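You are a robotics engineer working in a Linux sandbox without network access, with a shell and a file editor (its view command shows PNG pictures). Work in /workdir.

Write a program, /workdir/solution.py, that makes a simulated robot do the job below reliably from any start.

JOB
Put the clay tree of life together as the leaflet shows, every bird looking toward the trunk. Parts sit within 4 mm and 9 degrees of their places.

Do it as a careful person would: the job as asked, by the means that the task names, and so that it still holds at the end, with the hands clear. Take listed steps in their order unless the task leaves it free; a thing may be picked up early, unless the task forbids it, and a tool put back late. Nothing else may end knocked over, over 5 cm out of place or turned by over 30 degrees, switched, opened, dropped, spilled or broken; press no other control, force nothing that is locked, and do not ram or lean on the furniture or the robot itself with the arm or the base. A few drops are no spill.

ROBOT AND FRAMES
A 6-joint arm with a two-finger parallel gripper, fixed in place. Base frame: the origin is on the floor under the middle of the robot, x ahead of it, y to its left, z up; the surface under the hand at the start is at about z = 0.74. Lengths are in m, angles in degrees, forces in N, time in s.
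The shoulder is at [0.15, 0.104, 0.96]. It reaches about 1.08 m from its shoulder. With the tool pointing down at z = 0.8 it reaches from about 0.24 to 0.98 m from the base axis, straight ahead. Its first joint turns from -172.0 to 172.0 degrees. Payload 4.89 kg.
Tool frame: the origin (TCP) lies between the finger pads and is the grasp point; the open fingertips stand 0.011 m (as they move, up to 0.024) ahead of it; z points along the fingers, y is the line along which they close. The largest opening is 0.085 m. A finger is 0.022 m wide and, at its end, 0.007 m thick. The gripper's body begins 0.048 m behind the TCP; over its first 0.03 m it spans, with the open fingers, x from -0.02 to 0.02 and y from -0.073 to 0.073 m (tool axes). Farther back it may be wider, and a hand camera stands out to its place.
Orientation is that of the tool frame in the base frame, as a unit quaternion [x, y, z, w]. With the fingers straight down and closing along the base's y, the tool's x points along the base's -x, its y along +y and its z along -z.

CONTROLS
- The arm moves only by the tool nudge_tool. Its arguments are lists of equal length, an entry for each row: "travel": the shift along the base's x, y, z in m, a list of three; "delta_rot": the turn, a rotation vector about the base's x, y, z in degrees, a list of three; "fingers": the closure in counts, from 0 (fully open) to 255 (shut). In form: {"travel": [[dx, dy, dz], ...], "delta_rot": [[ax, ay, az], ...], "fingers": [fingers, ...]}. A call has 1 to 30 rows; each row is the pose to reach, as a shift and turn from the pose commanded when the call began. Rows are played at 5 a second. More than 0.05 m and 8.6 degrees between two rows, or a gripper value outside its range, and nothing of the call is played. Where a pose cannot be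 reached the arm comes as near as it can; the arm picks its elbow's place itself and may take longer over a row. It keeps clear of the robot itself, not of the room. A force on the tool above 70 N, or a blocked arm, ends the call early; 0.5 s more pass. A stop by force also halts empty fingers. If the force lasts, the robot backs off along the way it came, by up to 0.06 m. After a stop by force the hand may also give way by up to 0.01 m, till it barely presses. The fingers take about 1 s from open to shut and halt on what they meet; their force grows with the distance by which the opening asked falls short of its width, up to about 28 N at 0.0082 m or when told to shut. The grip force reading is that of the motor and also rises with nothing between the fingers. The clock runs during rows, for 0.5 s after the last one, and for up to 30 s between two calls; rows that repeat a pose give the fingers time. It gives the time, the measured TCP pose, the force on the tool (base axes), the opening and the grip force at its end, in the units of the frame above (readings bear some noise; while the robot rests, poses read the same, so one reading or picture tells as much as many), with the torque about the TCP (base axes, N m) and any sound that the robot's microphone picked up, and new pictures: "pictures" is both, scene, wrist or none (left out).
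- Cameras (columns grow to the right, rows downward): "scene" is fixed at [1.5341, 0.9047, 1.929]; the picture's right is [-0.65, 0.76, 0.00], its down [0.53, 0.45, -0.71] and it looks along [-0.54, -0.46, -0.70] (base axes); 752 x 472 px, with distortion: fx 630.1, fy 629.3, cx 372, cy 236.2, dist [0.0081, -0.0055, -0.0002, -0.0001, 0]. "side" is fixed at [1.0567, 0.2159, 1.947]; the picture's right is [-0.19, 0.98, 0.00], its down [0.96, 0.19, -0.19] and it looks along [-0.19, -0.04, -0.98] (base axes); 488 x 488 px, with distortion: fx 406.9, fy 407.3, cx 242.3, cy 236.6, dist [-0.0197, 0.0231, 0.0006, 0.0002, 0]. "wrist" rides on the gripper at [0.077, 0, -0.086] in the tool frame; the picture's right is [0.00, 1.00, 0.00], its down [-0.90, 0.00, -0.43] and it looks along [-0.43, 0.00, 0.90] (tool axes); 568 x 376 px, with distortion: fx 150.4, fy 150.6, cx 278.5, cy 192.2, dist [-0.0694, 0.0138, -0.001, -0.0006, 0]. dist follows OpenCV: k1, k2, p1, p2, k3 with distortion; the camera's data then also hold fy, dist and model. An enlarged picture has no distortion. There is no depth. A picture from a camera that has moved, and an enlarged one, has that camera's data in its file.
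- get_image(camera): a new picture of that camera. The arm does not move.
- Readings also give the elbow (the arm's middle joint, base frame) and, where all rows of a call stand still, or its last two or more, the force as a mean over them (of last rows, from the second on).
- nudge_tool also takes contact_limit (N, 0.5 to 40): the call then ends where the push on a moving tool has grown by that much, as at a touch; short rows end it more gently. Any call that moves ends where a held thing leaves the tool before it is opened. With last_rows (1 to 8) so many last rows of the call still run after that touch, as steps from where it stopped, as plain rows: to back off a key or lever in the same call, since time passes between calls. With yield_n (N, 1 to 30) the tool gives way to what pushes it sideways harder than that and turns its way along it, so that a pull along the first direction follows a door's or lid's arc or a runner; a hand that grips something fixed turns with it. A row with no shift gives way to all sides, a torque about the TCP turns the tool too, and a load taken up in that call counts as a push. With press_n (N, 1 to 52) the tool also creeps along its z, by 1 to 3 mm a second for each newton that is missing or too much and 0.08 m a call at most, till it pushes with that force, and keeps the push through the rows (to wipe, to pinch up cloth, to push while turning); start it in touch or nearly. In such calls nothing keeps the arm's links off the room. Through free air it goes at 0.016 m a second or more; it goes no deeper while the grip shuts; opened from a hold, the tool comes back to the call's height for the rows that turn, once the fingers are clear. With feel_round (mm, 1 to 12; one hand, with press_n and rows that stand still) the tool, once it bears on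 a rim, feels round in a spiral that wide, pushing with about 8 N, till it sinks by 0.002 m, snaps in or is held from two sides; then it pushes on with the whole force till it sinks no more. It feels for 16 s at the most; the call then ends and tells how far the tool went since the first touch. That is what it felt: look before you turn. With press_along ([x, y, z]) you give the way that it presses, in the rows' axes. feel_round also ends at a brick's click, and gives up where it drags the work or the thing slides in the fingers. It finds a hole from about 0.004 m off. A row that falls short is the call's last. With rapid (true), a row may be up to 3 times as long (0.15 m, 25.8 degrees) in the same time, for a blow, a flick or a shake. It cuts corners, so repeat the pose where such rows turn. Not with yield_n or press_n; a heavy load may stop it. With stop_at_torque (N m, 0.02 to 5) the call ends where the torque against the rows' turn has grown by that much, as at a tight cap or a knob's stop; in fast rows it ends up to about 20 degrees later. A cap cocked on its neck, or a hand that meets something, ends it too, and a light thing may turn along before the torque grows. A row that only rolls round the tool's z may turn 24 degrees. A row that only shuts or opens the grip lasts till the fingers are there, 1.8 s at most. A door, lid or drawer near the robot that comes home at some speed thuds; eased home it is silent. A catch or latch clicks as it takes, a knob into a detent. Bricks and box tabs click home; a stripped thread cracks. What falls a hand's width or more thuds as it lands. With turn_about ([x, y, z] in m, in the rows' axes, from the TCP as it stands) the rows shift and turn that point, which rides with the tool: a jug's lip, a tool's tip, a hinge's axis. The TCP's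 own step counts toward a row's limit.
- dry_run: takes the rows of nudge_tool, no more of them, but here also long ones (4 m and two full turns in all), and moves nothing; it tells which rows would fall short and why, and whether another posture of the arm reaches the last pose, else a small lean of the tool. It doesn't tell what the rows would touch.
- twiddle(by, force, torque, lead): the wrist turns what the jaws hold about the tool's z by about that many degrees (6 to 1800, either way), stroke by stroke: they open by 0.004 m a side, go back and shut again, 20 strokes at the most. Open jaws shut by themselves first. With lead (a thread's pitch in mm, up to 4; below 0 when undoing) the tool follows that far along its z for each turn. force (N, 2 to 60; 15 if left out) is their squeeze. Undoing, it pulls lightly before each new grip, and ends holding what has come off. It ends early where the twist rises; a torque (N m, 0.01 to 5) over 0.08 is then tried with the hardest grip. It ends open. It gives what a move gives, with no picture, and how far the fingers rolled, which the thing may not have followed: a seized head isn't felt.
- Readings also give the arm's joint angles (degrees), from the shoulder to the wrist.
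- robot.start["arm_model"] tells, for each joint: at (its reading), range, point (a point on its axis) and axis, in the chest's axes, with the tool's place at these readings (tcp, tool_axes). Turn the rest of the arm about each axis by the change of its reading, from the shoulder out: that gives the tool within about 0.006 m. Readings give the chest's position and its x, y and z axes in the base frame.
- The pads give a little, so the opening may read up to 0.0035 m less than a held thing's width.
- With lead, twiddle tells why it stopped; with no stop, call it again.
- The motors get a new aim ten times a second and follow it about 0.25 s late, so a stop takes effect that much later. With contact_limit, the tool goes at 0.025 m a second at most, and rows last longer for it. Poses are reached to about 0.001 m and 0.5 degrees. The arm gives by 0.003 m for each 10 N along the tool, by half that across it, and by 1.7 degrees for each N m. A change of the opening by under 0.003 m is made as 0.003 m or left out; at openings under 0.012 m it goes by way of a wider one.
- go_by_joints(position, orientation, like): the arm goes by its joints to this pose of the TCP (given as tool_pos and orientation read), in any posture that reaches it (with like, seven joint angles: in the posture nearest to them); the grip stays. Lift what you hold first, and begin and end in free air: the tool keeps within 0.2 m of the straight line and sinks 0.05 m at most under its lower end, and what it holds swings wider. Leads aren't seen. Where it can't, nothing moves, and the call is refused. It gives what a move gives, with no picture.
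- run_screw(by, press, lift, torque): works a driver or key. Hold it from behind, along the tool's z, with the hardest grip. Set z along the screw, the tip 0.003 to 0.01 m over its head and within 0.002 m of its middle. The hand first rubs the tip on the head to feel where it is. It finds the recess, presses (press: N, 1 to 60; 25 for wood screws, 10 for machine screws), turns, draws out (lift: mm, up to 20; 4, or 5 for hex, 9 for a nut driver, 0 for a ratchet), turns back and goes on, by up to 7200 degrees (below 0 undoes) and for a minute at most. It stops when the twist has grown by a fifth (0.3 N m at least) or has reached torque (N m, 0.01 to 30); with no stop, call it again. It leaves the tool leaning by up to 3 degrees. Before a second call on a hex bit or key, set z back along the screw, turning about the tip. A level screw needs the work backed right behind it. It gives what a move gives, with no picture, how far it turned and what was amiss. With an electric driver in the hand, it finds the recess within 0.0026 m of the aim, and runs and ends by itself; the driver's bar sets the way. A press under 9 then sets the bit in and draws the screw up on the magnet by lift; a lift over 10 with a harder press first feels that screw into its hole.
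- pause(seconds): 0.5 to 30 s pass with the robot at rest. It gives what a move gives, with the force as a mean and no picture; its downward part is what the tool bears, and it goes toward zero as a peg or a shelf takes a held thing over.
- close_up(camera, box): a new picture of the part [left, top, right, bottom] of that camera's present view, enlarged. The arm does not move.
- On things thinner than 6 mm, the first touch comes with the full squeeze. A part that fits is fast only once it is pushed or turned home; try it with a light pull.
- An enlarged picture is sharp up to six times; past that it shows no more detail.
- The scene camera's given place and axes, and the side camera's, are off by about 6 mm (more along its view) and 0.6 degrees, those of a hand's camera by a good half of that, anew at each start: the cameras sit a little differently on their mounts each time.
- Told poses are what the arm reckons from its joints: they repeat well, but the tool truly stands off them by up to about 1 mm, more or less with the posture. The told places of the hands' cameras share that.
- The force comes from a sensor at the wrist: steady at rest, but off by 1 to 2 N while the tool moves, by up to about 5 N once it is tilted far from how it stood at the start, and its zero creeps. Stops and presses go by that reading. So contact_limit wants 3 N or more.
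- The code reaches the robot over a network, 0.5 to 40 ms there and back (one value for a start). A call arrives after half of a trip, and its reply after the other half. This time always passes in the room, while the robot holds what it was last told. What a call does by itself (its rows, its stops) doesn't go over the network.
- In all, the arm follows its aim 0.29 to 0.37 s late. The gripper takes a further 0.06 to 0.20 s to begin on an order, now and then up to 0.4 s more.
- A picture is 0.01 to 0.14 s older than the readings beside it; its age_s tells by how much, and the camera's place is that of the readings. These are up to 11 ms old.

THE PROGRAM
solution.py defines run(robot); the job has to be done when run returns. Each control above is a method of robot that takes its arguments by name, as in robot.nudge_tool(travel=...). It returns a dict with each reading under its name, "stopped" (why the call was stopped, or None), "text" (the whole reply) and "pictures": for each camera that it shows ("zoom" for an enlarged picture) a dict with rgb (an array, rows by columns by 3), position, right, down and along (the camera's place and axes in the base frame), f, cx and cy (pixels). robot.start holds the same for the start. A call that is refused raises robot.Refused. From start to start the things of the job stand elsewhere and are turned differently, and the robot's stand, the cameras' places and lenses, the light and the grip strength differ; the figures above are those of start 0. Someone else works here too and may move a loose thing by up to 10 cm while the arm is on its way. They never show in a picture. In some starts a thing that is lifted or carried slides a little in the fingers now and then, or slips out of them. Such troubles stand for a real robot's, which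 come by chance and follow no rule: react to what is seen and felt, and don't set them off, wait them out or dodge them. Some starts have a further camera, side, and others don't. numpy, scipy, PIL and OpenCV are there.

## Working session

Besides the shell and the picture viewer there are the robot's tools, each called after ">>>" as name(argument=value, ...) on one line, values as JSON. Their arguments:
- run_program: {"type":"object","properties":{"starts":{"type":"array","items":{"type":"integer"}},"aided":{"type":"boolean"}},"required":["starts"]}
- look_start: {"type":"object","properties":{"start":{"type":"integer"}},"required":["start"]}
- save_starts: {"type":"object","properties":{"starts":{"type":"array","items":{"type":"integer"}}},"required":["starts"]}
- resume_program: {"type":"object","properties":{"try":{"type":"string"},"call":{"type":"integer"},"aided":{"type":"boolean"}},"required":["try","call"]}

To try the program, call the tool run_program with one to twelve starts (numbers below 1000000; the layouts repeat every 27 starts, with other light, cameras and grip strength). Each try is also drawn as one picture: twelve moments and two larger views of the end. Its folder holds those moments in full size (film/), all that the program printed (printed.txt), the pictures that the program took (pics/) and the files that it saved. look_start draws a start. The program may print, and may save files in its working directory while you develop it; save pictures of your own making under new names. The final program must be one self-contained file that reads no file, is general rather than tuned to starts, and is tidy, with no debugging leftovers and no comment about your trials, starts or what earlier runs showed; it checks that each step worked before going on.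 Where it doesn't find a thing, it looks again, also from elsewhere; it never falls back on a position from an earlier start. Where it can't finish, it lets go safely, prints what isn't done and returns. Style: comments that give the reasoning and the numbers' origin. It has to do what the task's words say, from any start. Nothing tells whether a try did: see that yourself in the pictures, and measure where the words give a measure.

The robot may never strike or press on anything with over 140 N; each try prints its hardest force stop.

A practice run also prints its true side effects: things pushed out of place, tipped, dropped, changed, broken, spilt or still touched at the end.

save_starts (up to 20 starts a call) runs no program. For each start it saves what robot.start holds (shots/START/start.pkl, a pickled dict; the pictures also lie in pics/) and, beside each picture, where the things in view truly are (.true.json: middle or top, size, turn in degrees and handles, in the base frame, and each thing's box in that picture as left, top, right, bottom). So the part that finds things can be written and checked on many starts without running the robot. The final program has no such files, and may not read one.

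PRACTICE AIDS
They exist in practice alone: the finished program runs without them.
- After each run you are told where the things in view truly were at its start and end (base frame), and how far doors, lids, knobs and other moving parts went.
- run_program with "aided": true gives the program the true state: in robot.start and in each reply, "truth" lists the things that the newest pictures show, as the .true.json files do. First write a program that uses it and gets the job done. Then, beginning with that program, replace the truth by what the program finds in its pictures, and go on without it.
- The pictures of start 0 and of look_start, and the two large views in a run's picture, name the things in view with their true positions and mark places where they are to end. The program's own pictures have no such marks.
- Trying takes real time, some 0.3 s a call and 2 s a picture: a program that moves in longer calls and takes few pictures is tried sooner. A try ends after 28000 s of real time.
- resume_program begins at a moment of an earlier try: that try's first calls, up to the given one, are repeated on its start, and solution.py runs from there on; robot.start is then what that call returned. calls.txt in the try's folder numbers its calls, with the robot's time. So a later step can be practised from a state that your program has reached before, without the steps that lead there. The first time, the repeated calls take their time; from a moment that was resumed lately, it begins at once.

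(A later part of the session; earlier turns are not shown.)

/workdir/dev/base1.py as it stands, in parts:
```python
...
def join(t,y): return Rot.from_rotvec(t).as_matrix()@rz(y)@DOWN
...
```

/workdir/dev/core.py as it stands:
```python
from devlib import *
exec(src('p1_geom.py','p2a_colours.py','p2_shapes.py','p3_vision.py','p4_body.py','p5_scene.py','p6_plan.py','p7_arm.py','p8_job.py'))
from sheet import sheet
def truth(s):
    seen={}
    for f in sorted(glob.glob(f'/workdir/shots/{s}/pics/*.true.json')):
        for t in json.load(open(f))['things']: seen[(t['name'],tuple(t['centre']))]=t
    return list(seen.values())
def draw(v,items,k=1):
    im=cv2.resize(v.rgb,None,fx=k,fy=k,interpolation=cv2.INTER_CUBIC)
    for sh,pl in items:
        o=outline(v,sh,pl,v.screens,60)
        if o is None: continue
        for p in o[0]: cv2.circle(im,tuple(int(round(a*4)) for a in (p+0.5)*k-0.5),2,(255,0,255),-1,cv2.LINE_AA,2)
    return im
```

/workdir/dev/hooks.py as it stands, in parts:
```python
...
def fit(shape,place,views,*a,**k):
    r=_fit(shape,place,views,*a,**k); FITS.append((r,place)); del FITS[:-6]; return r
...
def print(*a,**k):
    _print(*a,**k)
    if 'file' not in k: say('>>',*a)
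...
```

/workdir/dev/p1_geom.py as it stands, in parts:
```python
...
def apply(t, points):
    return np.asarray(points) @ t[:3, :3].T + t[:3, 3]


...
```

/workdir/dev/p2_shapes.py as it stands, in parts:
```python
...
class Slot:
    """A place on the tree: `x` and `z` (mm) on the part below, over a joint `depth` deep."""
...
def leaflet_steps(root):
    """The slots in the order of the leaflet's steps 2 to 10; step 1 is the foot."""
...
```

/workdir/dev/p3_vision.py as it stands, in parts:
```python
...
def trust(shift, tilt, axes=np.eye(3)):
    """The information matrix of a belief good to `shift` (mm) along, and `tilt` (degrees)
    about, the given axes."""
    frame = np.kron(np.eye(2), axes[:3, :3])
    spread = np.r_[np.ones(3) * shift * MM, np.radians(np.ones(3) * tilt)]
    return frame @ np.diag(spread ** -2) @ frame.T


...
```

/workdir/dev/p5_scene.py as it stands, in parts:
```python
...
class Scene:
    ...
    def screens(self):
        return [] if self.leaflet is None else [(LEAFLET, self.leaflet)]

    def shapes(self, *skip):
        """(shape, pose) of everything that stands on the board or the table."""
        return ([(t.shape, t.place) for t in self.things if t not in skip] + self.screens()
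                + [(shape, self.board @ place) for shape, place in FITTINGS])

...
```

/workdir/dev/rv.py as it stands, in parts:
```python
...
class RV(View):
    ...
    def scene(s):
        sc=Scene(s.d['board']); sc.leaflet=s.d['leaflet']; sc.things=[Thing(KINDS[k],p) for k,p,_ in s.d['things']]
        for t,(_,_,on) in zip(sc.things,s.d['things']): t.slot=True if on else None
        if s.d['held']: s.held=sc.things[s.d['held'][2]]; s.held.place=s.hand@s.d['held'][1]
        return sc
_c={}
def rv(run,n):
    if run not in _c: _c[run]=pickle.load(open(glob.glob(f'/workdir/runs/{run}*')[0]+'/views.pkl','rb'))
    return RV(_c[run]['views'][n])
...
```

```bash
cd /workdir/runs; ls 010_start7; cut -c1-230 010_start7/log.txt | head -170
```

```text
calls.txt
film
film.png
log.txt
pics
printed.txt
solution.py
views.pkl
[  39.7] survey v8 corr (3.9,0.5,-1.7)(-0.2,0.2,0.3) foot (0.6348,0.1310,0.7520) 88.9 long bough(0.548,-0.123,0.776)0; short bough(0.557,0.357,0.776)0; short trunk(0.711,-0.132,0.782)0; tall trunk(0.815,0.155,0.792)0; sun(0.650,0.
[  77.9] inspect v10 blue bird (-0.1,0.2,-0.0)(0.0,-0.0,0.5) tilt 0 
[  86.6] inspect v12 orange flower (0.3,0.1,-0.0)(-0.0,0.0,0.2) tilt 0 
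[  86.6] TAKE short trunk at (0.711,-0.132,0.782) cost 0.1 az 0 pitch 0 w 34 manner 0
[  92.6]    confirm v13 (-0.0,0.3,0.2)(0.0,-0.1,-0.2) [1.13, 0.83, 0.8, 0.86] 
[ 100.3]    feel from (0.5,-0.2,90.3) to (0.4,0.2,-0.0) F(0.2,-0.3,-0.1) 
[ 101.8]    fingers 0 -> 34.0 F(0.8,-0.1,-0.4)
[ 109.0]    load v14 (-0.2,1.0,0.1)(-0.1,0.3,0.4) 0.99/467 (-0.2,1.0,0.1)(-0.1,0.3,0.4) | 0.99/466 (-0.2,1.0,0.0)(-0.0,0.3,0.3) w 34.0
[ 109.0]    seat (0.1,0.3,-0.1)(0.1,0.1,-0.0) 1.00/386 tilt (-0.1,0.1,0.0)
[ 135.1]    feel from (0.0,-0.2,20.3) to (-0.3,-0.5,1.0) F(-0.3,-0.3,0.9) 
[ 135.1]    pre v17 True
[ 136.4]    fingers 43 -> 42.9 F(0.0,-0.4,-0.2)
[ 138.9]    check v18 moved (0.6,-0.5,-0.1)(-0.1,-0.1,-0.1) off seat (0.1,-0.2,-0.1)(-0.0,-0.1,-0.0) 0.99/434
[ 155.2] >> Placed the short trunk.
[ 155.2] TAKE long bough at (0.548,-0.123,0.776) cost 0.1 az 180 pitch 0 w 12 manner 0
[ 163.0]    confirm v21 (0.1,0.1,-0.1)(0.0,0.2,-0.1) [1.23] 
[ 170.4]    feel from (0.1,0.3,90.4) to (0.3,0.1,-0.3) F(0.2,-0.6,-0.3) 
[ 172.1]    fingers 0 -> 11.9 F(0.7,-0.3,0.3)
[ 178.7]    load v22 (-0.1,-0.9,0.0)(0.1,0.1,0.1) 0.78/361 (-0.1,-0.9,0.0)(0.1,0.1,0.1) | 0.79/359 (-0.1,-1.0,0.0)(0.0,0.1,0.1) w 11.9
[ 178.7]    seat (0.3,-0.2,-0.6)(0.0,0.0,-0.6) 0.86/43 tilt (-0.0,0.0,0.0)
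[ 205.0]    feel from (-0.0,0.2,20.4) to (0.1,-0.2,1.9) F(0.1,-0.2,2.7) 
[ 205.0]    pre v25 True
[ 207.1]    fingers 21 -> 21.1 F(0.2,-0.1,0.3)
[ 209.6]    check v26 moved (0.5,0.9,-0.3)(0.1,-0.0,0.1) off seat (0.2,0.8,0.6)(0.1,0.1,0.1) 0.85/459
[ 225.8] >> Placed the long bough.
[ 225.8] TAKE pink flower at (0.594,-0.184,0.774) cost 0.1 az 0 pitch 0 w 18 manner 0
[ 230.2]    confirm v29 (-0.1,0.4,0.5)(0.1,-0.1,-0.0) [1.39, 0.43, 0.18, 0.49] 
[ 237.7]    feel from (0.5,-0.4,89.4) to (-0.3,0.1,0.3) F(0.3,-0.5,0.3) 
[ 239.2]    fingers 0 -> 18.2 F(0.5,-0.6,0.1)
[ 246.4]    load v30 (-0.2,0.9,0.3)(-0.2,-0.0,0.4) 0.91/499 (-0.2,0.9,0.3)(-0.2,-0.0,0.4) | 0.92/495 (-0.3,1.0,0.5)(-0.2,-0.1,0.4) w 18.2
[ 246.4]    seat (-0.3,-0.1,-0.1)(-0.1,-0.2,-0.0) 0.94/245 tilt (0.1,0.0,-0.0)
[ 271.1]    feel from (0.2,-0.2,15.0) to (-0.5,-0.5,1.1) F(0.5,-1.3,2.4) 
[ 271.1]    pre v33 True
[ 272.4]    fingers 27 -> 26.7 F(0.4,-0.6,0.2)
[ 274.9]    check v34 moved (0.6,-0.6,0.4)(-0.0,-0.2,-0.2) off seat (0.1,-0.1,0.5)(0.0,-0.1,-0.1) 0.97/555
[ 291.1] >> Placed the pink flower.
[ 291.1] TAKE pink flower at (0.598,-0.090,0.774) cost 0.1 az 0 pitch 0 w 18 manner 0
[ 295.3]    confirm v37 (-0.3,0.3,0.3)(0.0,-0.1,-0.1) [1.38, 0.43, 0.19, 0.5] 
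[ 302.8]    feel from (-0.1,-0.3,89.8) to (-0.2,-0.2,0.5) F(0.2,-0.4,-0.1) 
[ 304.3]    fingers 0 -> 18.2 F(0.4,-0.6,0.2)
[ 311.7]    load v38 (-0.0,0.6,0.0)(-0.0,0.1,0.3) 0.91/492 (-0.0,0.6,0.0)(-0.0,0.1,0.3) | 0.91/490 (-0.0,0.6,0.1)(0.0,0.1,0.3) w 18.2
[ 311.7]    seat (0.6,-0.7,0.1)(0.0,-0.1,0.6) 0.97/266 tilt (0.1,0.0,-0.0)
[ 336.4]    feel from (-0.0,0.0,14.8) to (0.2,0.1,1.1) F(0.0,-0.4,0.8) 
[ 336.4]    pre v41 True
[ 337.9]    fingers 27 -> 26.7 F(0.4,-0.3,-0.1)
[ 340.4]    check v42 moved (0.2,-0.4,-0.1)(-0.2,-0.1,-0.2) off seat (-0.4,0.5,-0.0)(0.2,0.1,179.6) 0.98/488
[ 356.6] >> Placed the pink flower.
[ 356.6] TAKE blue bird at (0.804,-0.154,0.772) cost 0.1 az 180 pitch 0 w 18 manner 0
[ 363.7]    confirm v45 (0.4,0.3,-0.2)(0.1,-0.0,0.1) [1.23, 0.85, 0.14, 0.64, 0.65, 0.57, 0.16, 1.0] 
[ 371.5]    feel from (-0.1,0.1,89.6) to (-0.1,0.1,0.4) F(0.1,-0.3,-0.7) 
[ 373.2]    fingers 0 -> 18.2 F(0.0,-0.5,-0.6)
[ 379.8]    load v46 (-0.3,-0.9,0.0)(-0.0,0.0,0.0) 0.81/477 (-0.3,-0.9,0.0)(-0.0,0.0,0.0) | 0.80/475 (-0.3,-0.9,0.1)(-0.1,0.1,0.0) w 18.2
[ 379.8]    seat (0.9,-0.1,-0.2)(0.1,-0.1,-0.3) 0.91/274 tilt (0.1,0.1,-0.0)
[ 403.2]    feel from (-0.2,-0.1,14.8) to (-0.3,-1.0,8.0) F(0.6,-3.7,1.1) stopped in row 14: the force on the tool changed by as much 
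[ 403.2]    pre v49 False
[ 407.0]    load v50 (-0.0,-0.0,0.0)(-0.1,0.1,-0.0) 0.84/480 (-0.0,-0.0,0.0)(-0.1,0.1,-0.0) | 0.84/480 (-0.0,-0.0,0.0)(-0.1,0.1,-0.0) w 18.2
[ 407.0]    seat (0.2,1.0,0.1)(-0.0,0.1,-0.5) 0.93/270 tilt (0.1,0.0,-0.0)
[ 420.4]    feel from (0.4,0.1,15.3) to (0.0,-1.2,8.4) F(0.8,-3.9,0.7) stopped in row 13: the force on the tool changed by as much 
[ 420.4]    pre v51 False
[ 424.2]    load v52 (-0.0,-0.0,-0.0)(-0.1,0.1,-0.0) 0.86/479 (-0.0,-0.0,-0.0)(-0.1,0.1,-0.0) | 0.85/479 (-0.0,-0.0,0.0)(-0.1,0.1,-0.0) w 18.2
[ 424.2]    seat (-0.1,0.6,-0.2)(0.0,-0.1,-0.4) 0.91/257 tilt (0.1,0.1,-0.0)
[ 435.4]    feel from (0.3,0.1,15.0) to (-0.0,-0.8,9.3) F(0.5,-3.8,0.9) stopped in row 13: the force on the tool changed by as much 
[ 435.4]    pre v53 False
[ 439.2]    load v54 (-0.0,-0.0,0.0)(0.0,0.1,0.0) 0.84/476 (-0.0,-0.0,0.0)(0.0,0.1,0.0) | 0.83/475 (0.0,-0.0,0.0)(0.0,0.1,0.0) w 18.2
[ 439.2]    seat (0.1,0.1,0.2)(-0.0,0.1,-0.2) 0.90/259 tilt (-0.0,0.0,0.0)
[ 454.0]    feel from (0.5,-0.2,15.5) to (0.3,-0.8,3.3) F(0.2,-0.4,1.6) stopped in row 20: the force on the tool changed by as much 
[ 454.0]    pre v55 True
[ 455.3]    fingers 27 -> 26.7 F(0.2,-0.1,-0.5)
[ 457.8]    check v56 moved (4.2,1.8,1.5)(-1.4,0.7,-3.3) off seat (4.1,1.0,3.7)(-1.7,1.0,-3.4) 0.45/540
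[ 473.9] >> Placed the blue bird.
[ 473.9] TAKE blue bird at (0.648,-0.194,0.772) cost 0.2 az 180 pitch 0 w 18 manner 0
[ 476.7]    confirm v59 (0.0,-0.3,-0.1)(0.1,-0.0,-0.0) [1.3, 0.92, 0.16, 0.65, 0.69, 0.69, 0.18, 1.19] 
[ 484.6]    feel from (-0.5,-0.1,90.3) to (0.5,0.7,-0.2) F(0.4,-0.8,-0.3) 
[ 486.0]    fingers 0 -> 17.5 F(0.5,-0.8,-0.4)
[ 496.6]    load v60 (-0.6,-1.6,0.2)(-0.9,0.3,0.4) 0.86/453 (-0.6,-1.6,0.2)(-0.9,0.3,0.4) | 0.86/476 (-0.6,-1.8,0.3)(-1.4,0.3,0.4) w 17.5
[ 496.6]    seat (0.9,-2.5,0.6)(0.1,0.3,1.3) 0.89/267 tilt (0.3,-0.1,0.0)
[ 529.2]    feel from (-0.3,-0.3,14.9) to (0.5,0.1,-0.0) F(-0.1,-0.7,0.3) 
[ 529.2]    pre v64 True
[ 530.7]    fingers 27 -> 26.7 F(0.1,-0.8,-0.1)
[ 533.2]    check v65 moved (-0.6,0.4,0.1)(-0.0,-0.0,-0.1) off seat (-0.6,0.9,-1.0)(-0.0,-0.0,-0.1) 0.98/484
[ 549.4] >> Placed the blue bird.
[ 549.4] TAKE cup at (0.794,0.269,0.767) cost 0.1 az 0 pitch 0 w 28 manner 0
[ 553.6]    confirm v68 (0.3,0.3,-0.4)(0.0,-0.1,1.0) [1.43] 
[ 561.0]    feel from (0.6,-0.1,90.0) to (-0.0,-0.1,0.1) F(0.6,-0.8,-0.8) 
[ 562.7]    fingers 0 -> 27.7 F(0.5,-0.8,-0.1)
[ 569.7]    load v69 (-0.4,0.6,-0.2)(-0.0,0.1,0.9) 0.89/505 (-0.4,0.6,-0.2)(-0.0,0.1,0.9) | 0.89/505 (-0.4,0.6,-0.2)(0.0,0.1,0.7) w 27.7
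[ 569.7]    seat (0.4,1.1,0.8)(-0.1,0.2,-0.4) 0.94/192 tilt (0.2,-0.1,0.0)
[ 602.3]    feel from (-0.0,-0.2,14.9) to (0.2,-0.1,-0.1) F(0.6,-1.3,0.0) 
[ 602.3]    pre v73 True
[ 603.8]    fingers 37 -> 37.0 F(0.6,-0.4,-0.4)
[ 606.3]    check v74 moved (0.9,-0.2,-0.1)(-0.1,-0.2,-0.6) off seat (0.8,-0.3,-1.2)(0.1,-0.3,-0.6) 0.93/555
[ 630.3] >> Placed the cup.
[ 630.3] TAKE cup at (0.799,0.059,0.767) cost 0.1 az 315 pitch 0 w 28 manner 0
[ 635.0]    confirm v78 (0.1,0.0,-0.3)(-0.0,-0.1,0.1) [1.17] 
[ 642.4]    feel from (0.1,0.0,90.1) to (0.3,-0.4,-0.1) F(0.5,-0.7,-0.4) 
[ 643.9]    fingers 0 -> 27.7 F(0.7,-0.7,-0.1)
[ 651.3]    load v79 (0.4,0.2,0.1)(-0.0,0.1,0.6) 0.91/505 (0.4,0.2,0.1)(-0.0,0.1,0.6) | 0.91/505 (0.4,0.2,0.1)(-0.0,0.1,0.6) w 27.7
[ 651.3]    seat (0.6,0.0,0.3)(0.1,0.1,0.1) 0.93/243 tilt (0.3,-0.2,0.0)
[ 690.1]    feel from (0.2,0.3,15.2) to (0.1,0.4,0.2) F(0.7,-0.6,-1.0) 
[ 690.1]    pre v83 True
[ 691.5]    fingers 37 -> 37.3 F(0.9,-0.6,-0.8)
[ 693.9]    check v84 moved (0.2,-0.5,-0.5)(-0.1,0.1,-0.4) off seat (-0.8,0.2,-1.3)(0.1,-0.3,-135.2) 0.93/531
[ 717.9] >> Placed the cup.
[ 717.9] TAKE tall trunk at (0.815,0.155,0.792) cost 0.1 az 165 pitch 0 w 34 manner 0
[ 725.3]    confirm v88 (0.3,-0.3,-0.5)(0.1,-0.1,0.2) [0.99, 0.71, 0.67, 0.71] 
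[ 732.9]    feel from (-0.0,-0.1,90.4) to (0.4,0.4,-0.3) F(0.7,-0.4,-0.6) 
[ 734.4]    fingers 0 -> 33.7 F(0.2,-0.5,-0.3)
[ 741.0]    load v89 (-0.7,-1.1,-0.2)(0.0,-0.1,0.5) 0.82/452 (-0.7,-1.1,-0.2)(0.0,-0.1,0.5) | 0.82/455 (-0.8,-1.1,-0.3)(-0.0,-0.1,0.3) w 33.7
[ 741.0]    seat (1.0,0.1,-0.7)(0.2,0.3,-0.2) 0.60/116 tilt (-0.1,0.0,0.0)
[ 777.0]    feel from (-0.0,0.1,20.4) to (0.6,-0.0,1.0) F(1.6,-1.9,1.3) 
[ 777.0]    pre v93 True
[ 778.3]    TEXT ['heard: thud']
[ 778.3]    fingers 43 -> 43.6 F(0.3,-1.0,-0.6)
[ 780.8]    check v94 moved (0.2,0.6,-0.2)(-0.1,-0.2,-0.3) off seat (-0.0,0.1,-0.2)(0.1,0.0,-0.3) 0.77/465
[ 804.9] >> Placed the tall trunk.
[ 804.9] TAKE short bough at (0.557,0.357,0.776) cost 0.1 az 0 pitch 0 w 12 manner 0
[ 813.5]    confirm v98 (0.4,0.0,-0.2)(0.0,-0.2,-0.1) [1.18] 
[ 820.9]    feel from (0.6,-0.0,90.6) to (-0.1,-0.0,-0.1) F(0.6,-0.3,-0.3) 
[ 822.4]    fingers 0 -> 11.9 F(1.0,-0.7,0.2)
[ 829.2]    load v99 (-0.9,0.6,0.1)(-0.4,-0.1,-0.0) 0.97/361 (-0.9,0.6,0.1)(-0.4,-0.1,-0.0) | 0.95/368 (-1.0,0.6,0.2)(-0.3,-0.0,-0.0) w 11.9
[ 829.2]    seat (0.1,0.4,-0.4)(0.2,0.1,0.1) 0.93/42 tilt (-0.2,0.3,0.0)
[ 855.2]    feel from (0.3,0.2,19.9) to (0.2,-0.5,1.9) F(0.4,-0.6,2.0) 
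[ 855.2]    pre v102 True
[ 856.7]    fingers 21 -> 21.1 F(0.3,-0.6,-0.5)
[ 859.2]    check v103 moved (0.5,-0.2,-0.2)(-0.1,-0.2,-0.2) off seat (0.2,-0.4,0.7)(-0.2,-0.3,-0.3) 0.85/465
[ 875.3] >> Placed the short bough.
[ 875.3] TAKE orange flower at (0.731,0.441,0.775) cost 0.1 az 180 pitch 0 w 18 manner 0
[ 879.6]    confirm v106 (-0.4,-0.6,-0.1)(0.0,0.0,-0.4) [1.3, 0.34, 0.18, 0.45] 
[ 887.2]    feel from (-0.3,-0.5,90.1) to (-0.3,-0.1,0.3) F(0.5,-0.5,-0.4) 
[ 888.7]    fingers 0 -> 17.5 F(0.7,-0.5,-0.4)
[ 896.1]    load v107 (0.1,-0.7,0.1)(0.2,0.0,0.1) 0.86/494 (0.1,-0.7,0.1)(0.2,0.0,0.1) | 0.87/493 (0.1,-0.7,0.2)(0.2,0.1,0.1) w 17.5
[ 896.1]    seat (0.0,-0.2,-0.1)(-0.1,0.0,-0.0) 0.93/342 tilt (0.1,-0.0,0.0)
[ 925.0]    feel from (0.2,0.2,14.9) to (0.2,-0.4,0.5) F(0.8,-1.1,1.8) 
[ 925.0]    pre v110 True
[ 926.4]    fingers 27 -> 26.7 F(0.6,-0.3,-0.8)
[ 928.8]    check v111 moved (0.9,0.8,0.6)(-0.1,0.3,-0.1) off seat (0.5,0.7,0.2)(0.1,0.2,0.3) 0.98/535
[ 945.1] >> Placed the orange flower.
[ 945.1] TAKE orange flower at (0.514,0.238,0.775) cost 0.1 az 0 pitch 0 w 18 manner 0
[ 953.4]    confirm v114 (-0.2,-0.3,-0.1)(-0.1,-0.1,0.4) [1.34, 0.55, 0.23, 0.36] 
[ 961.6]    feel from (-0.2,0.7,102.5) to (0.1,0.2,-0.6) F(0.7,-0.3,-0.3) 
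[ 963.1]    fingers 0 -> 17.5 F(0.7,-0.3,-0.5)
[ 969.3]    load v115 (-0.8,0.7,0.1)(0.0,0.1,-0.1) 0.94/506 (-0.8,0.7,0.1)(0.0,0.1,-0.1) | 0.94/501 (-0.9,0.8,0.2)(0.1,0.1,-0.0) w 17.5
[ 969.3]    seat (0.2,-0.2,0.4)(-0.0,0.3,-0.5) 0.97/331 tilt (0.4,-0.0,0.0)
[ 994.1]    feel from (-0.1,-0.1,15.1) to (-0.0,-0.2,0.6) F(0.5,0.0,0.2) 
[ 994.1]    pre v118 True
[ 995.6]    fingers 27 -> 26.7 F(0.9,-0.1,-0.7)
[ 998.1]    check v119 moved (0.5,-0.4,0.3)(0.2,0.4,0.0) off seat (-0.4,0.5,-0.1)(0.5,-0.1,-179.9) 0.96/456
[1014.4] >> Placed the orange flower.
[1014.4] TAKE white bird at (0.795,0.392,0.772) cost 0.1 az 0 pitch 0 w 18 manner 0
[1017.6]    confirm v122 (0.2,-0.1,-0.5)(0.1,-0.0,-0.7) [1.26, 0.47, 0.2, 0.25, 0.54, 0.25, 0.22, 0.21] 
[1025.4]    feel from (-0.1,-0.0,89.7) to (0.1,-0.0,-0.1) F(0.8,-0.3,-0.9) 
[1026.9]    fingers 0 -> 17.5 F(0.9,-0.2,-0.8)
[1034.7]    load v123 (-0.7,0.5,0.4)(-0.3,0.1,-0.0) 0.71/455 (-0.7,0.5,0.4)(-0.3,0.1,-0.0) | 0.55/422 (-2.0,0.4,2.4)(1.1,0.0,-6.6) w 17.5
[1034.7]    seat (0.1,0.3,1.2)(-0.0,0.6,-0.2) 0.96/205 tilt (-0.2,-0.0,0.0)
[1059.6]    feel from (-0.1,-0.1,14.6) to (-0.1,-0.2,0.5) F(0.7,-0.3,-0.6) 
[1059.6]    pre v126 True
[1061.1]    fingers 27 -> 26.7 F(0.5,-0.2,-0.7)
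[1063.6]    check v127 moved (0.8,-0.4,0.1)(-0.1,-0.7,0.1) off seat (0.5,-0.3,-0.4)(0.0,-0.6,0.0) 0.97/455
[1079.8] >> Placed the white bird.
[1079.8] TAKE white bird at (0.525,0.119,0.772) cost 0.1 az 0 pitch 0 w 18 manner 0
[1087.8]    confirm v130 (-0.3,-0.0,-0.1)(-0.0,-0.0,-0.3) [1.2, 0.28, 0.14, 0.29, 0.46, 0.26, 0.16, 0.22] 
[1095.7]    feel from (0.2,-0.2,90.2) to (-0.2,0.4,-0.8) F(0.7,-0.1,-0.4) 
[1097.3]    fingers 0 -> 17.5 F(0.4,-0.3,-0.5)
[1104.0]    load v131 (0.3,0.5,0.3)(-0.2,0.1,-0.5) 0.53/444 (0.3,0.5,0.3)(-0.2,0.1,-0.5) | 0.54/426 (0.1,0.4,0.5)(-0.5,0.3,-0.7) w 17.5
[1104.0]    seat (-0.2,0.4,0.7)(-0.0,0.3,0.1) 0.97/205 tilt (0.1,-0.0,0.0)
[1136.7]    feel from (0.1,0.0,14.9) to (0.2,-0.1,0.6) F(0.9,0.2,-0.3) 
[1136.7]    pre v135 True
[1138.2]    fingers 27 -> 26.7 F(0.7,-0.2,-0.8)
[1140.7]    check v136 moved (0.1,-0.8,0.1)(-0.3,-0.7,0.4) off seat (0.2,-0.4,-0.3)(-0.1,-0.7,0.4) 0.91/455
[1157.0] >> Placed the white bird.
```

```bash
cd /workdir/dev; export OMP_NUM_THREADS=1 OPENBLAS_NUM_THREADS=1; cat sheet.py; python rv.py 3 010_start7:46r,49r,51r,53r,55r,56r,57r,58r,64r; cut -c1-230 ../runs/010_start7/log.txt | tail -n +171
```

```text
import sys,pickle,numpy as np,cv2
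def sheet(shots,out,cols=3,crop=True,scale=1):
    ims=[]
    for p in shots:
        im=p['rgb'].copy()
        if crop:
            h,w=im.shape[:2]; im=im[:376,(w-400)//2:(w+400)//2]
        im=cv2.resize(im,None,fx=scale,fy=scale,interpolation=cv2.INTER_CUBIC if scale>1 else cv2.INTER_AREA)
        im=np.ascontiguousarray(im)
        cv2.putText(im,p.get('name',''),(3,14),0,0.5,(255,255,0),1)
        ims.append(im)
    H=max(i.shape[0] for i in ims);W=max(i.shape[1] for i in ims)
    o=np.zeros((H*((len(ims)+cols-1)//cols),W*cols,3),np.uint8)
    for k,i in enumerate(ims): o[(k//cols)*H:(k//cols)*H+i.shape[0],(k%cols)*W:(k%cols)*W+i.shape[1]]=i
    cv2.imwrite(out,o[:,:,::-1])
if __name__=='__main__':
    S=pickle.load(open(sys.argv[1],'rb'))
    sel=[p for p in S if any(p['name'].startswith(a) for a in sys.argv[3:])]
    print([(p['name'],p['f']) for p in sel])
    sheet(sel,'/tmp/m.png',int(sys.argv[2]))
[1157.0] TAKE sun at (0.650,0.287,0.790) cost 2.8 az 0 pitch 20 w 14 manner 0
[1168.0]    confirm v139 (0.3,0.1,-0.4)(0.1,-0.1,-0.2) [1.36, 0.45, 0.43, 0.58] 
[1176.7]    feel from (-9.3,30.3,105.5) to (-0.2,0.2,-0.1) F(1.0,-0.7,1.1) 
[1178.4]    fingers 0 -> 13.9 F(1.1,-0.7,1.0)
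[1188.8]    load v140 (-0.8,0.8,-0.0)(-0.1,0.2,0.1) 0.93/446 (-0.8,0.8,-0.0)(-0.1,0.2,0.1) | 0.92/442 (-0.9,0.9,-0.1)(-0.1,0.3,0.1) w 13.9
[1188.8]    seat (-0.1,0.3,-1.3)(-0.3,-0.1,0.7) 0.93/140 tilt (0.2,-0.4,0.0)
[1215.7]    feel from (0.0,0.0,19.5) to (-0.1,-0.5,1.9) F(0.4,-0.7,4.0) 
[1215.7]    pre v143 True
[1217.2]    fingers 23 -> 22.8 F(0.7,-0.8,0.9)
[1219.6]    check v144 moved (0.9,-0.1,-0.2)(0.6,0.0,-0.2) off seat (0.2,-0.4,0.8)(0.3,0.2,0.0) 0.97/557
[1236.3] >> Placed the sun.
[1236.3] TAKE candle at (0.759,0.084,0.785) cost 0.4 az 0 pitch 10 w 14 manner 0
[1242.7]    confirm v147 (-0.8,-0.2,0.0)(-0.1,0.0,-1.7) [0.89] 
[1250.0]    feel from (-0.1,0.3,89.6) to (-0.1,0.5,0.2) F(0.6,-0.6,-0.8) 
[1251.7]    fingers 0 -> 13.9 F(0.9,-0.7,-0.8)
[1259.1]    load v148 (0.9,0.3,-0.0)(-1.0,-0.3,-2.0) 0.77/247 (0.9,0.3,-0.0)(-1.0,-0.3,-2.0) | 0.75/243 (-0.8,0.5,5.8)(-0.6,-2.3,1.4) w 13.9
[1259.1]    seat (-0.3,0.6,-0.0)(0.1,0.4,-0.3) 0.88/399 tilt (0.0,0.1,-0.0)
[1310.3]    feel from (0.2,-0.0,18.4) to (-0.1,-0.2,0.4) F(1.1,-0.8,-0.4) 
[1310.3]    pre v152 True
[1311.8]    fingers 23 -> 23.8 F(0.9,-0.1,-1.6)
[1314.3]    check v153 moved (-0.7,-0.3,-0.3)(-0.1,-0.3,-3.7) off seat (0.1,0.2,-1.0)(0.9,0.2,176.6) 0.47/187
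[1333.7] >> Placed the candle.
[1333.7] TAKE candle at (0.761,0.173,0.785) cost 0.5 az 30 pitch 10 w 14 manner 0
[1339.4]    confirm v155 (-0.3,0.7,-0.4)(0.1,-0.1,12.3) [0.96] 
[1347.0]    feel from (-0.1,-0.1,90.6) to (0.3,0.2,0.0) F(0.8,-0.7,-0.8) 
[1348.5]    fingers 0 -> 13.5 F(0.6,-0.6,-0.6)
[1359.1]    load v156 (0.0,0.5,0.7)(-0.5,-0.9,6.1) 0.83/261 (0.2,0.5,-0.0)(-0.5,-0.7,-1.5) | 0.87/253 (0.0,0.5,0.7)(-0.5,-0.9,6.1) w 13.5
[1359.1]    seat (-0.6,-1.0,-0.6)(0.2,0.0,-0.6) 0.93/527 tilt (-0.1,0.2,0.0)
[1376.8]    feel from (-0.1,0.1,18.2) to (-0.2,-0.2,-0.0) F(1.1,-0.4,0.9) 
[1376.8]    pre v158 True
[1378.2]    fingers 23 -> 23.8 F(0.9,-1.0,-0.1)
[1380.6]    check v159 moved (0.2,-0.5,1.0)(-0.1,-0.0,1.5) off seat (-0.0,-0.4,0.0)(-0.3,-0.1,-28.7) 0.83/220
[1399.1] >> Placed the candle.
[1399.1] cpu 75.065681267
```

View /tmp/m.png

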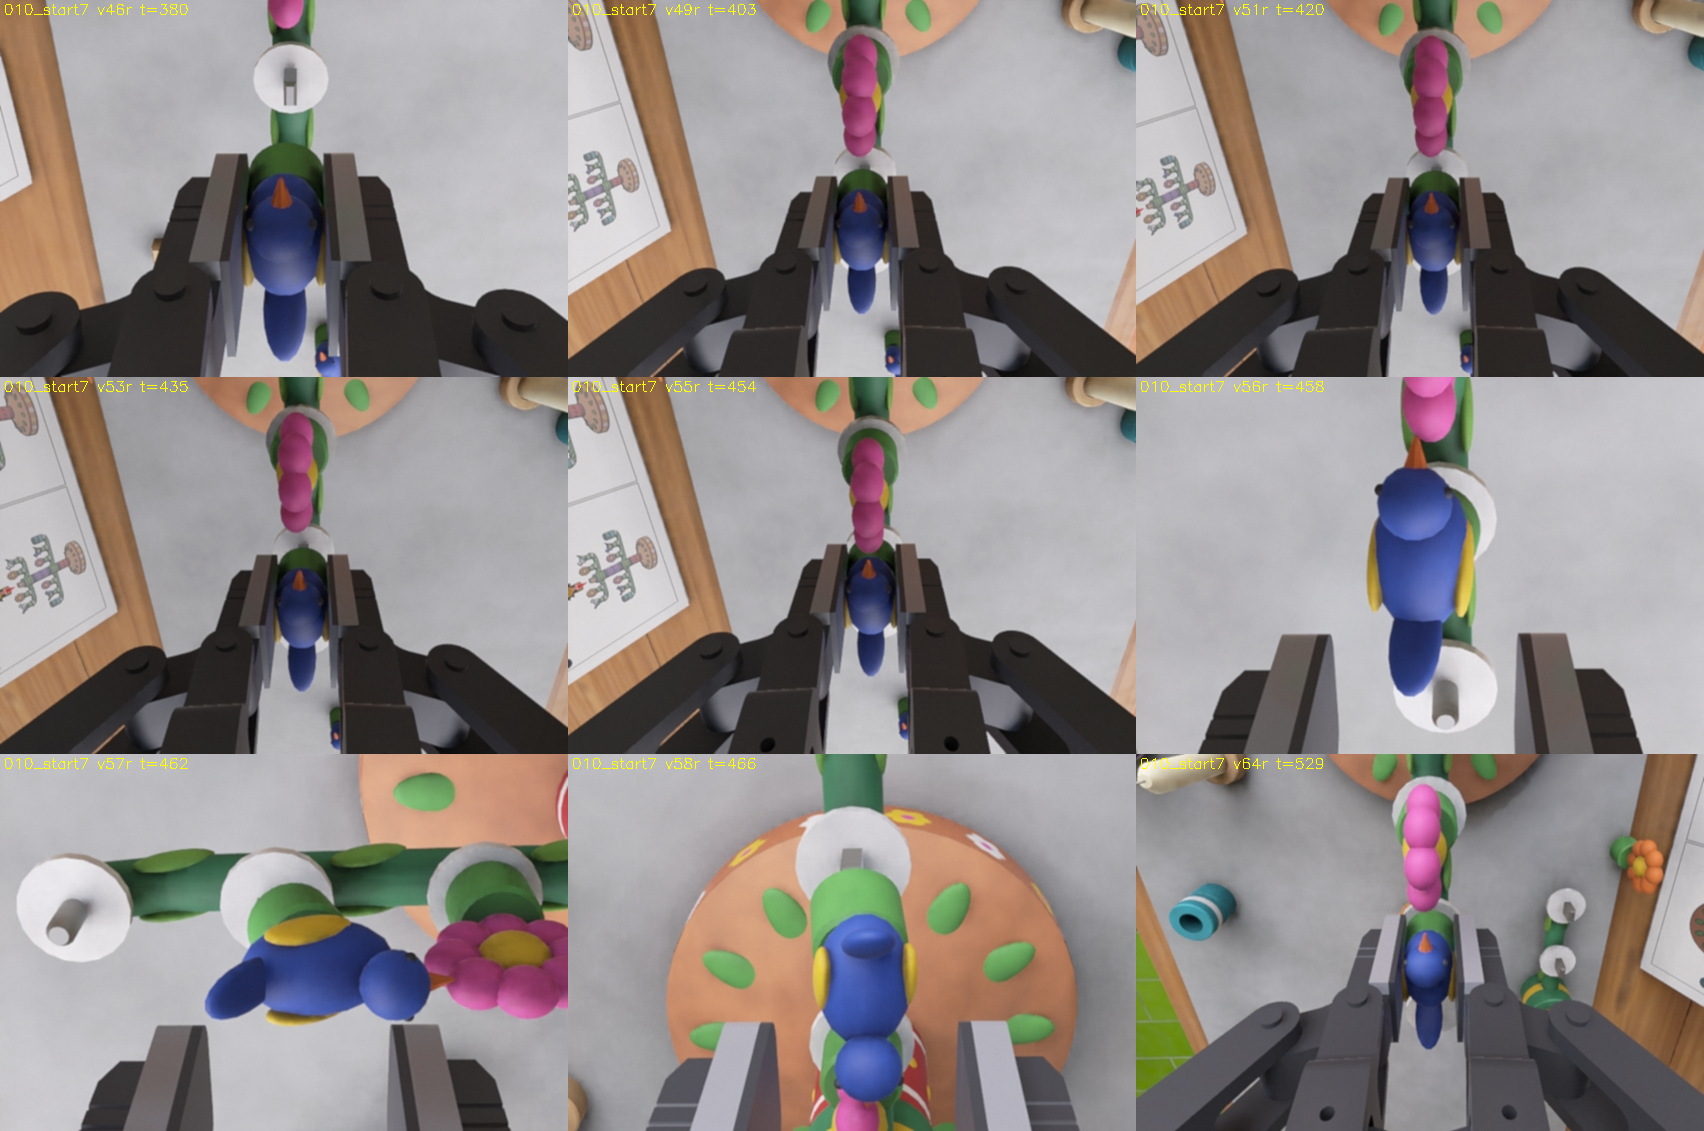

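```bash
cd /workdir/dev; export OMP_NUM_THREADS=1 OPENBLAS_NUM_THREADS=1; cat > a1.py <<'E'
from rv import *
run=sys.argv[1]; rv(run,0); import rv as R; L=R._c[run]['views']
f=lambda v,k=1000,n=1:'('+','.join(f'{x*k:5.{n}f}' for x in np.ravel(v))+')'
root=Slot('foot',None,0,0,0); steps=leaflet_steps(root)
groups=[]; 
for n,d in enumerate(L):
    t=d['tag']
    if t in('seat0','check0'): groups.append([n])
    elif t[:4] in('seat','chec'): groups[-1].append(n)
groups=[g for g in groups if len(g)>=3]
def item(g):
    vs=[rv(run,n) for n in g]; d=vs[-1].d; sc=vs[-1].scene(); slot=steps[d['slot']]
    seat=d['tag'][:4]=='seat'
    if seat: i=0 if slot.parent is root else d['slots'][steps.index(slot.parent)]
    else: i=d['slots'][d['slot']]
    th=sc.things[i]; held=getattr(vs[-1],'held',None)
    for v in vs:
        if seat: v.screens.append((held.shape,v.hand@d['held'][1]))
    return vs,th,sc.shapes(th,held),slot,seat
for g in groups:
    vs,th,oth,slot,seat=item(g)
    F=fit(th.shape,th.place,vs,oth,(3,2,1),info=trust(5,(1,1,2)))
    pt=slot.offset[:3,3] if seat else np.array([0,0,0.005])
    P=apply(F.place,pt); s=f'{"seat " if seat else "check"} {slot.kind.name:13s} n={len(vs)} z {P[2]*1000:.1f} online-multi {f(vs[0].hand[:3,:3].T@(apply(th.place,pt)-P))} |'
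    for v in vs:
        G=fit(th.shape,F.place,[v],oth,(2,1),info=trust((3,3,0.01),(0.01,0.01,0.01)))
        s+=f(v.hand[:3,:2].T@(apply(G.place,pt)-P))
    print(s)
E
python a1.py 010_start7; python a1.py 010_start5
```

```text
seat  short trunk   n=3 z 794.1 online-multi ( -0.2,  0.2,  0.2) |( -0.1,  0.1)( -0.0,  0.0)( -0.1, -0.0)
check short trunk   n=3 z 798.7 online-multi (  0.1,  0.2, -0.1) |(  0.1,  0.2)( -0.1,  0.2)( -0.0,  0.1)
seat  long bough    n=3 z 837.8 online-multi ( -0.1,  0.1, -0.4) |( -0.4,  0.1)( -0.0,  0.0)(  0.1,  0.1)
check long bough    n=3 z 843.8 online-multi ( -0.0,  0.0, -0.1) |(  0.0,  0.0)(  0.1,  0.0)(  0.0, -0.0)
seat  pink flower   n=3 z 862.8 online-multi (  0.2,  0.1, -0.1) |(  0.1,  0.1)(  0.0,  0.0)( -0.0,  0.1)
check pink flower   n=3 z 867.3 online-multi (  0.3,  0.2, -1.1) |( -0.2,  0.2)( -0.1,  0.2)( -0.0, -0.0)
seat  pink flower   n=3 z 862.5 online-multi (  0.5,  0.3, -0.7) |(  0.2,  0.3)(  0.0,  0.1)( -0.0,  0.1)
check pink flower   n=3 z 867.9 online-multi (  0.5,  0.2, -0.3) |(  0.3,  0.2)( -0.1,  0.1)( -0.0,  0.0)
seat  blue bird     n=3 z 862.6 online-multi (  0.3,  0.1, -0.3) |(  0.2,  0.1)( -0.0, -0.1)( -0.0,  0.1)
check blue bird     n=3 z 875.7 online-multi ( -1.3, -1.6,  4.0) |(  0.1, -0.0)( -1.5,  1.9)(  0.1, -0.0)
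seat  blue bird     n=4 z 862.7 online-multi (  0.3,  0.1, -0.9) |( -0.1,  0.0)( -0.0,  0.1)( -0.1,  0.2)(  0.2,  0.2)
check blue bird     n=3 z 867.8 online-multi (  0.0,  0.1,  0.2) |(  0.2,  0.1)( -0.2,  0.1)( -0.0,  0.2)
seat  cup           n=4 z 862.7 online-multi (  0.2,  0.2, -0.5) |( -0.0,  0.2)( -0.0,  0.1)( -0.1,  0.3)(  0.0,  0.1)
check cup           n=4 z 867.5 online-multi ( -0.3,  0.3,  0.6) |(  0.0,  0.4)( -0.0,  0.2)( -0.0,  0.1)( -0.0,  0.3)
seat  cup           n=4 z 863.1 online-multi (  0.5,  0.1, -1.1) |(  0.0,  0.1)( -0.1,  0.1)(  0.0,  0.2)(  0.1,  0.2)
check cup           n=4 z 867.8 online-multi ( -0.0,  0.4, -0.1) |(  0.0,  0.4)(  0.1, -0.0)( -0.1,  0.0)( -0.0,  0.1)
seat  tall trunk    n=4 z 868.4 online-multi (  0.2, -0.1, -0.4) |(  0.1, -0.1)( -0.1,  0.0)(  0.1, -0.0)(  0.1,  0.0)
check tall trunk    n=4 z 873.7 online-multi ( -0.1,  0.1,  0.0) |( -0.0,  0.1)(  0.0,  0.0)( -0.0,  0.1)( -0.0,  0.1)
seat  short bough   n=3 z 930.0 online-multi (  0.1,  0.2, -0.3) |( -0.0,  0.1)( -0.0,  0.2)( -0.0,  0.0)
check short bough   n=3 z 935.9 online-multi (  0.1,  0.0, -0.1) |(  0.1,  0.0)(  0.1,  0.0)( -0.0,  0.0)
seat  orange flower n=3 z 954.8 online-multi ( -0.3,  0.1,  0.1) |( -0.2,  0.1)(  0.1,  0.1)( -0.1, -0.0)
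check orange flower n=3 z 959.6 online-multi ( -0.1,  0.2, -0.3) |( -0.2,  0.2)(  0.0,  0.0)(  0.0,  0.1)
seat  orange flower n=3 z 954.7 online-multi (  0.4,  0.1, -0.6) |(  0.1,  0.1)( -0.1,  0.1)( -0.0,  0.1)
check orange flower n=3 z 959.9 online-multi (  0.4,  0.2, -0.3) |(  0.3,  0.3)( -0.2,  0.2)( -0.0,  0.0)
seat  white bird    n=3 z 954.6 online-multi (  0.4,  0.2, -0.9) |( -0.0,  0.2)( -0.2,  0.2)(  0.1,  0.1)
check white bird    n=3 z 959.5 online-multi (  0.2,  0.1, -0.6) |( -0.1,  0.0)( -0.1,  0.1)(  0.0,  0.0)
seat  white bird    n=4 z 954.7 online-multi (  0.3,  0.1, -0.8) |( -0.1,  0.1)(  0.0,  0.1)( -0.1,  0.1)(  0.1,  0.1)
check white bird    n=3 z 959.6 online-multi (  0.1,  0.3, -0.6) |( -0.1,  0.2)( -0.0,  0.0)(  0.0,  0.2)
seat  sun           n=3 z 960.1 online-multi ( -0.1,  0.5,  0.0) |( -0.0,  0.5)( -0.1,  0.1)( -0.0,  0.1)
check sun           n=3 z 966.2 online-multi (  0.0,  0.2,  0.4) |(  0.2,  0.3)(  0.0,  0.1)( -0.1,  0.0)
seat  candle        n=4 z 877.7 online-multi ( -0.3,  0.2,  0.8) |(  0.0,  0.2)( -0.0, -0.0)( -0.1,  0.1)( -0.1,  0.1)
check candle        n=3 z 883.0 online-multi ( -0.1,  0.2,  0.6) |(  0.0,  0.1)( -0.1,  0.1)( -0.0,  0.0)
seat  short trunk   n=4 z 793.9 online-multi ( -0.2,  0.1, -0.0) |( -0.2,  0.0)( -0.0,  0.1)( -0.0,  0.1)(  0.0, -0.0)
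check short trunk   n=4 z 798.4 online-multi (  0.2, -0.1, -0.2) |(  0.1, -0.1)( -0.1, -0.0)(  0.1,  0.0)( -0.0, -0.1)
seat  long bough    n=3 z 838.0 online-multi ( -0.1, -0.2, -0.4) |( -0.3, -0.2)( -0.1, -0.1)(  0.2,  0.1)
check long bough    n=3 z 843.8 online-multi (  0.3,  0.0,  0.2) |(  0.3,  0.0)(  0.3, -0.1)( -0.2,  0.0)
seat  pink flower   n=3 z 863.0 online-multi ( -0.1, -0.1,  0.3) |( -0.0, -0.1)( -0.1,  0.1)(  0.1, -0.1)
check pink flower   n=3 z 867.9 online-multi ( -0.0, -0.1, -0.1) |( -0.1, -0.1)(  0.0,  0.0)( -0.0, -0.1)
seat  pink flower   n=4 z 862.4 online-multi (  0.4, -0.2, -0.5) |(  0.1, -0.2)(  0.0, -0.0)( -0.1, -0.1)(  0.1,  0.1)
check pink flower   n=4 z 867.7 online-multi (  0.2,  0.0, -0.5) |( -0.0,  0.0)(  0.0, -0.1)( -0.1,  0.0)(  0.0, -0.1)
seat  blue bird     n=3 z 862.7 online-multi (  0.1,  0.0,  0.0) |(  0.1,  0.0)( -0.0, -0.0)(  0.0,  0.0)
check blue bird     n=3 z 867.7 online-multi ( -0.2,  0.1,  0.1) |(  0.0,  0.0)(  0.0,  0.0)(  0.0,  0.0)
seat  blue bird     n=4 z 862.6 online-multi (  0.5,  0.1, -0.5) |(  0.2,  0.1)(  0.0, -0.1)( -0.1,  0.1)(  0.0,  0.0)
check blue bird     n=4 z 867.6 online-multi ( -0.1,  0.0, -0.4) |( -0.1,  0.0)(  0.0,  0.0)(  0.1,  0.0)(  0.0, -0.1)
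seat  cup           n=3 z 862.6 online-multi (  0.2, -0.0, -0.4) |( -0.0, -0.0)( -0.0,  0.0)(  0.0,  0.0)
check cup           n=3 z 867.4 online-multi ( -0.1,  0.1,  0.2) |( -0.0,  0.1)( -0.1,  0.3)(  0.0,  0.0)
seat  cup           n=4 z 863.0 online-multi (  0.2,  0.0, -0.4) |(  0.0,  0.0)(  0.1, -0.0)( -0.1, -0.1)( -0.1,  0.1)
```

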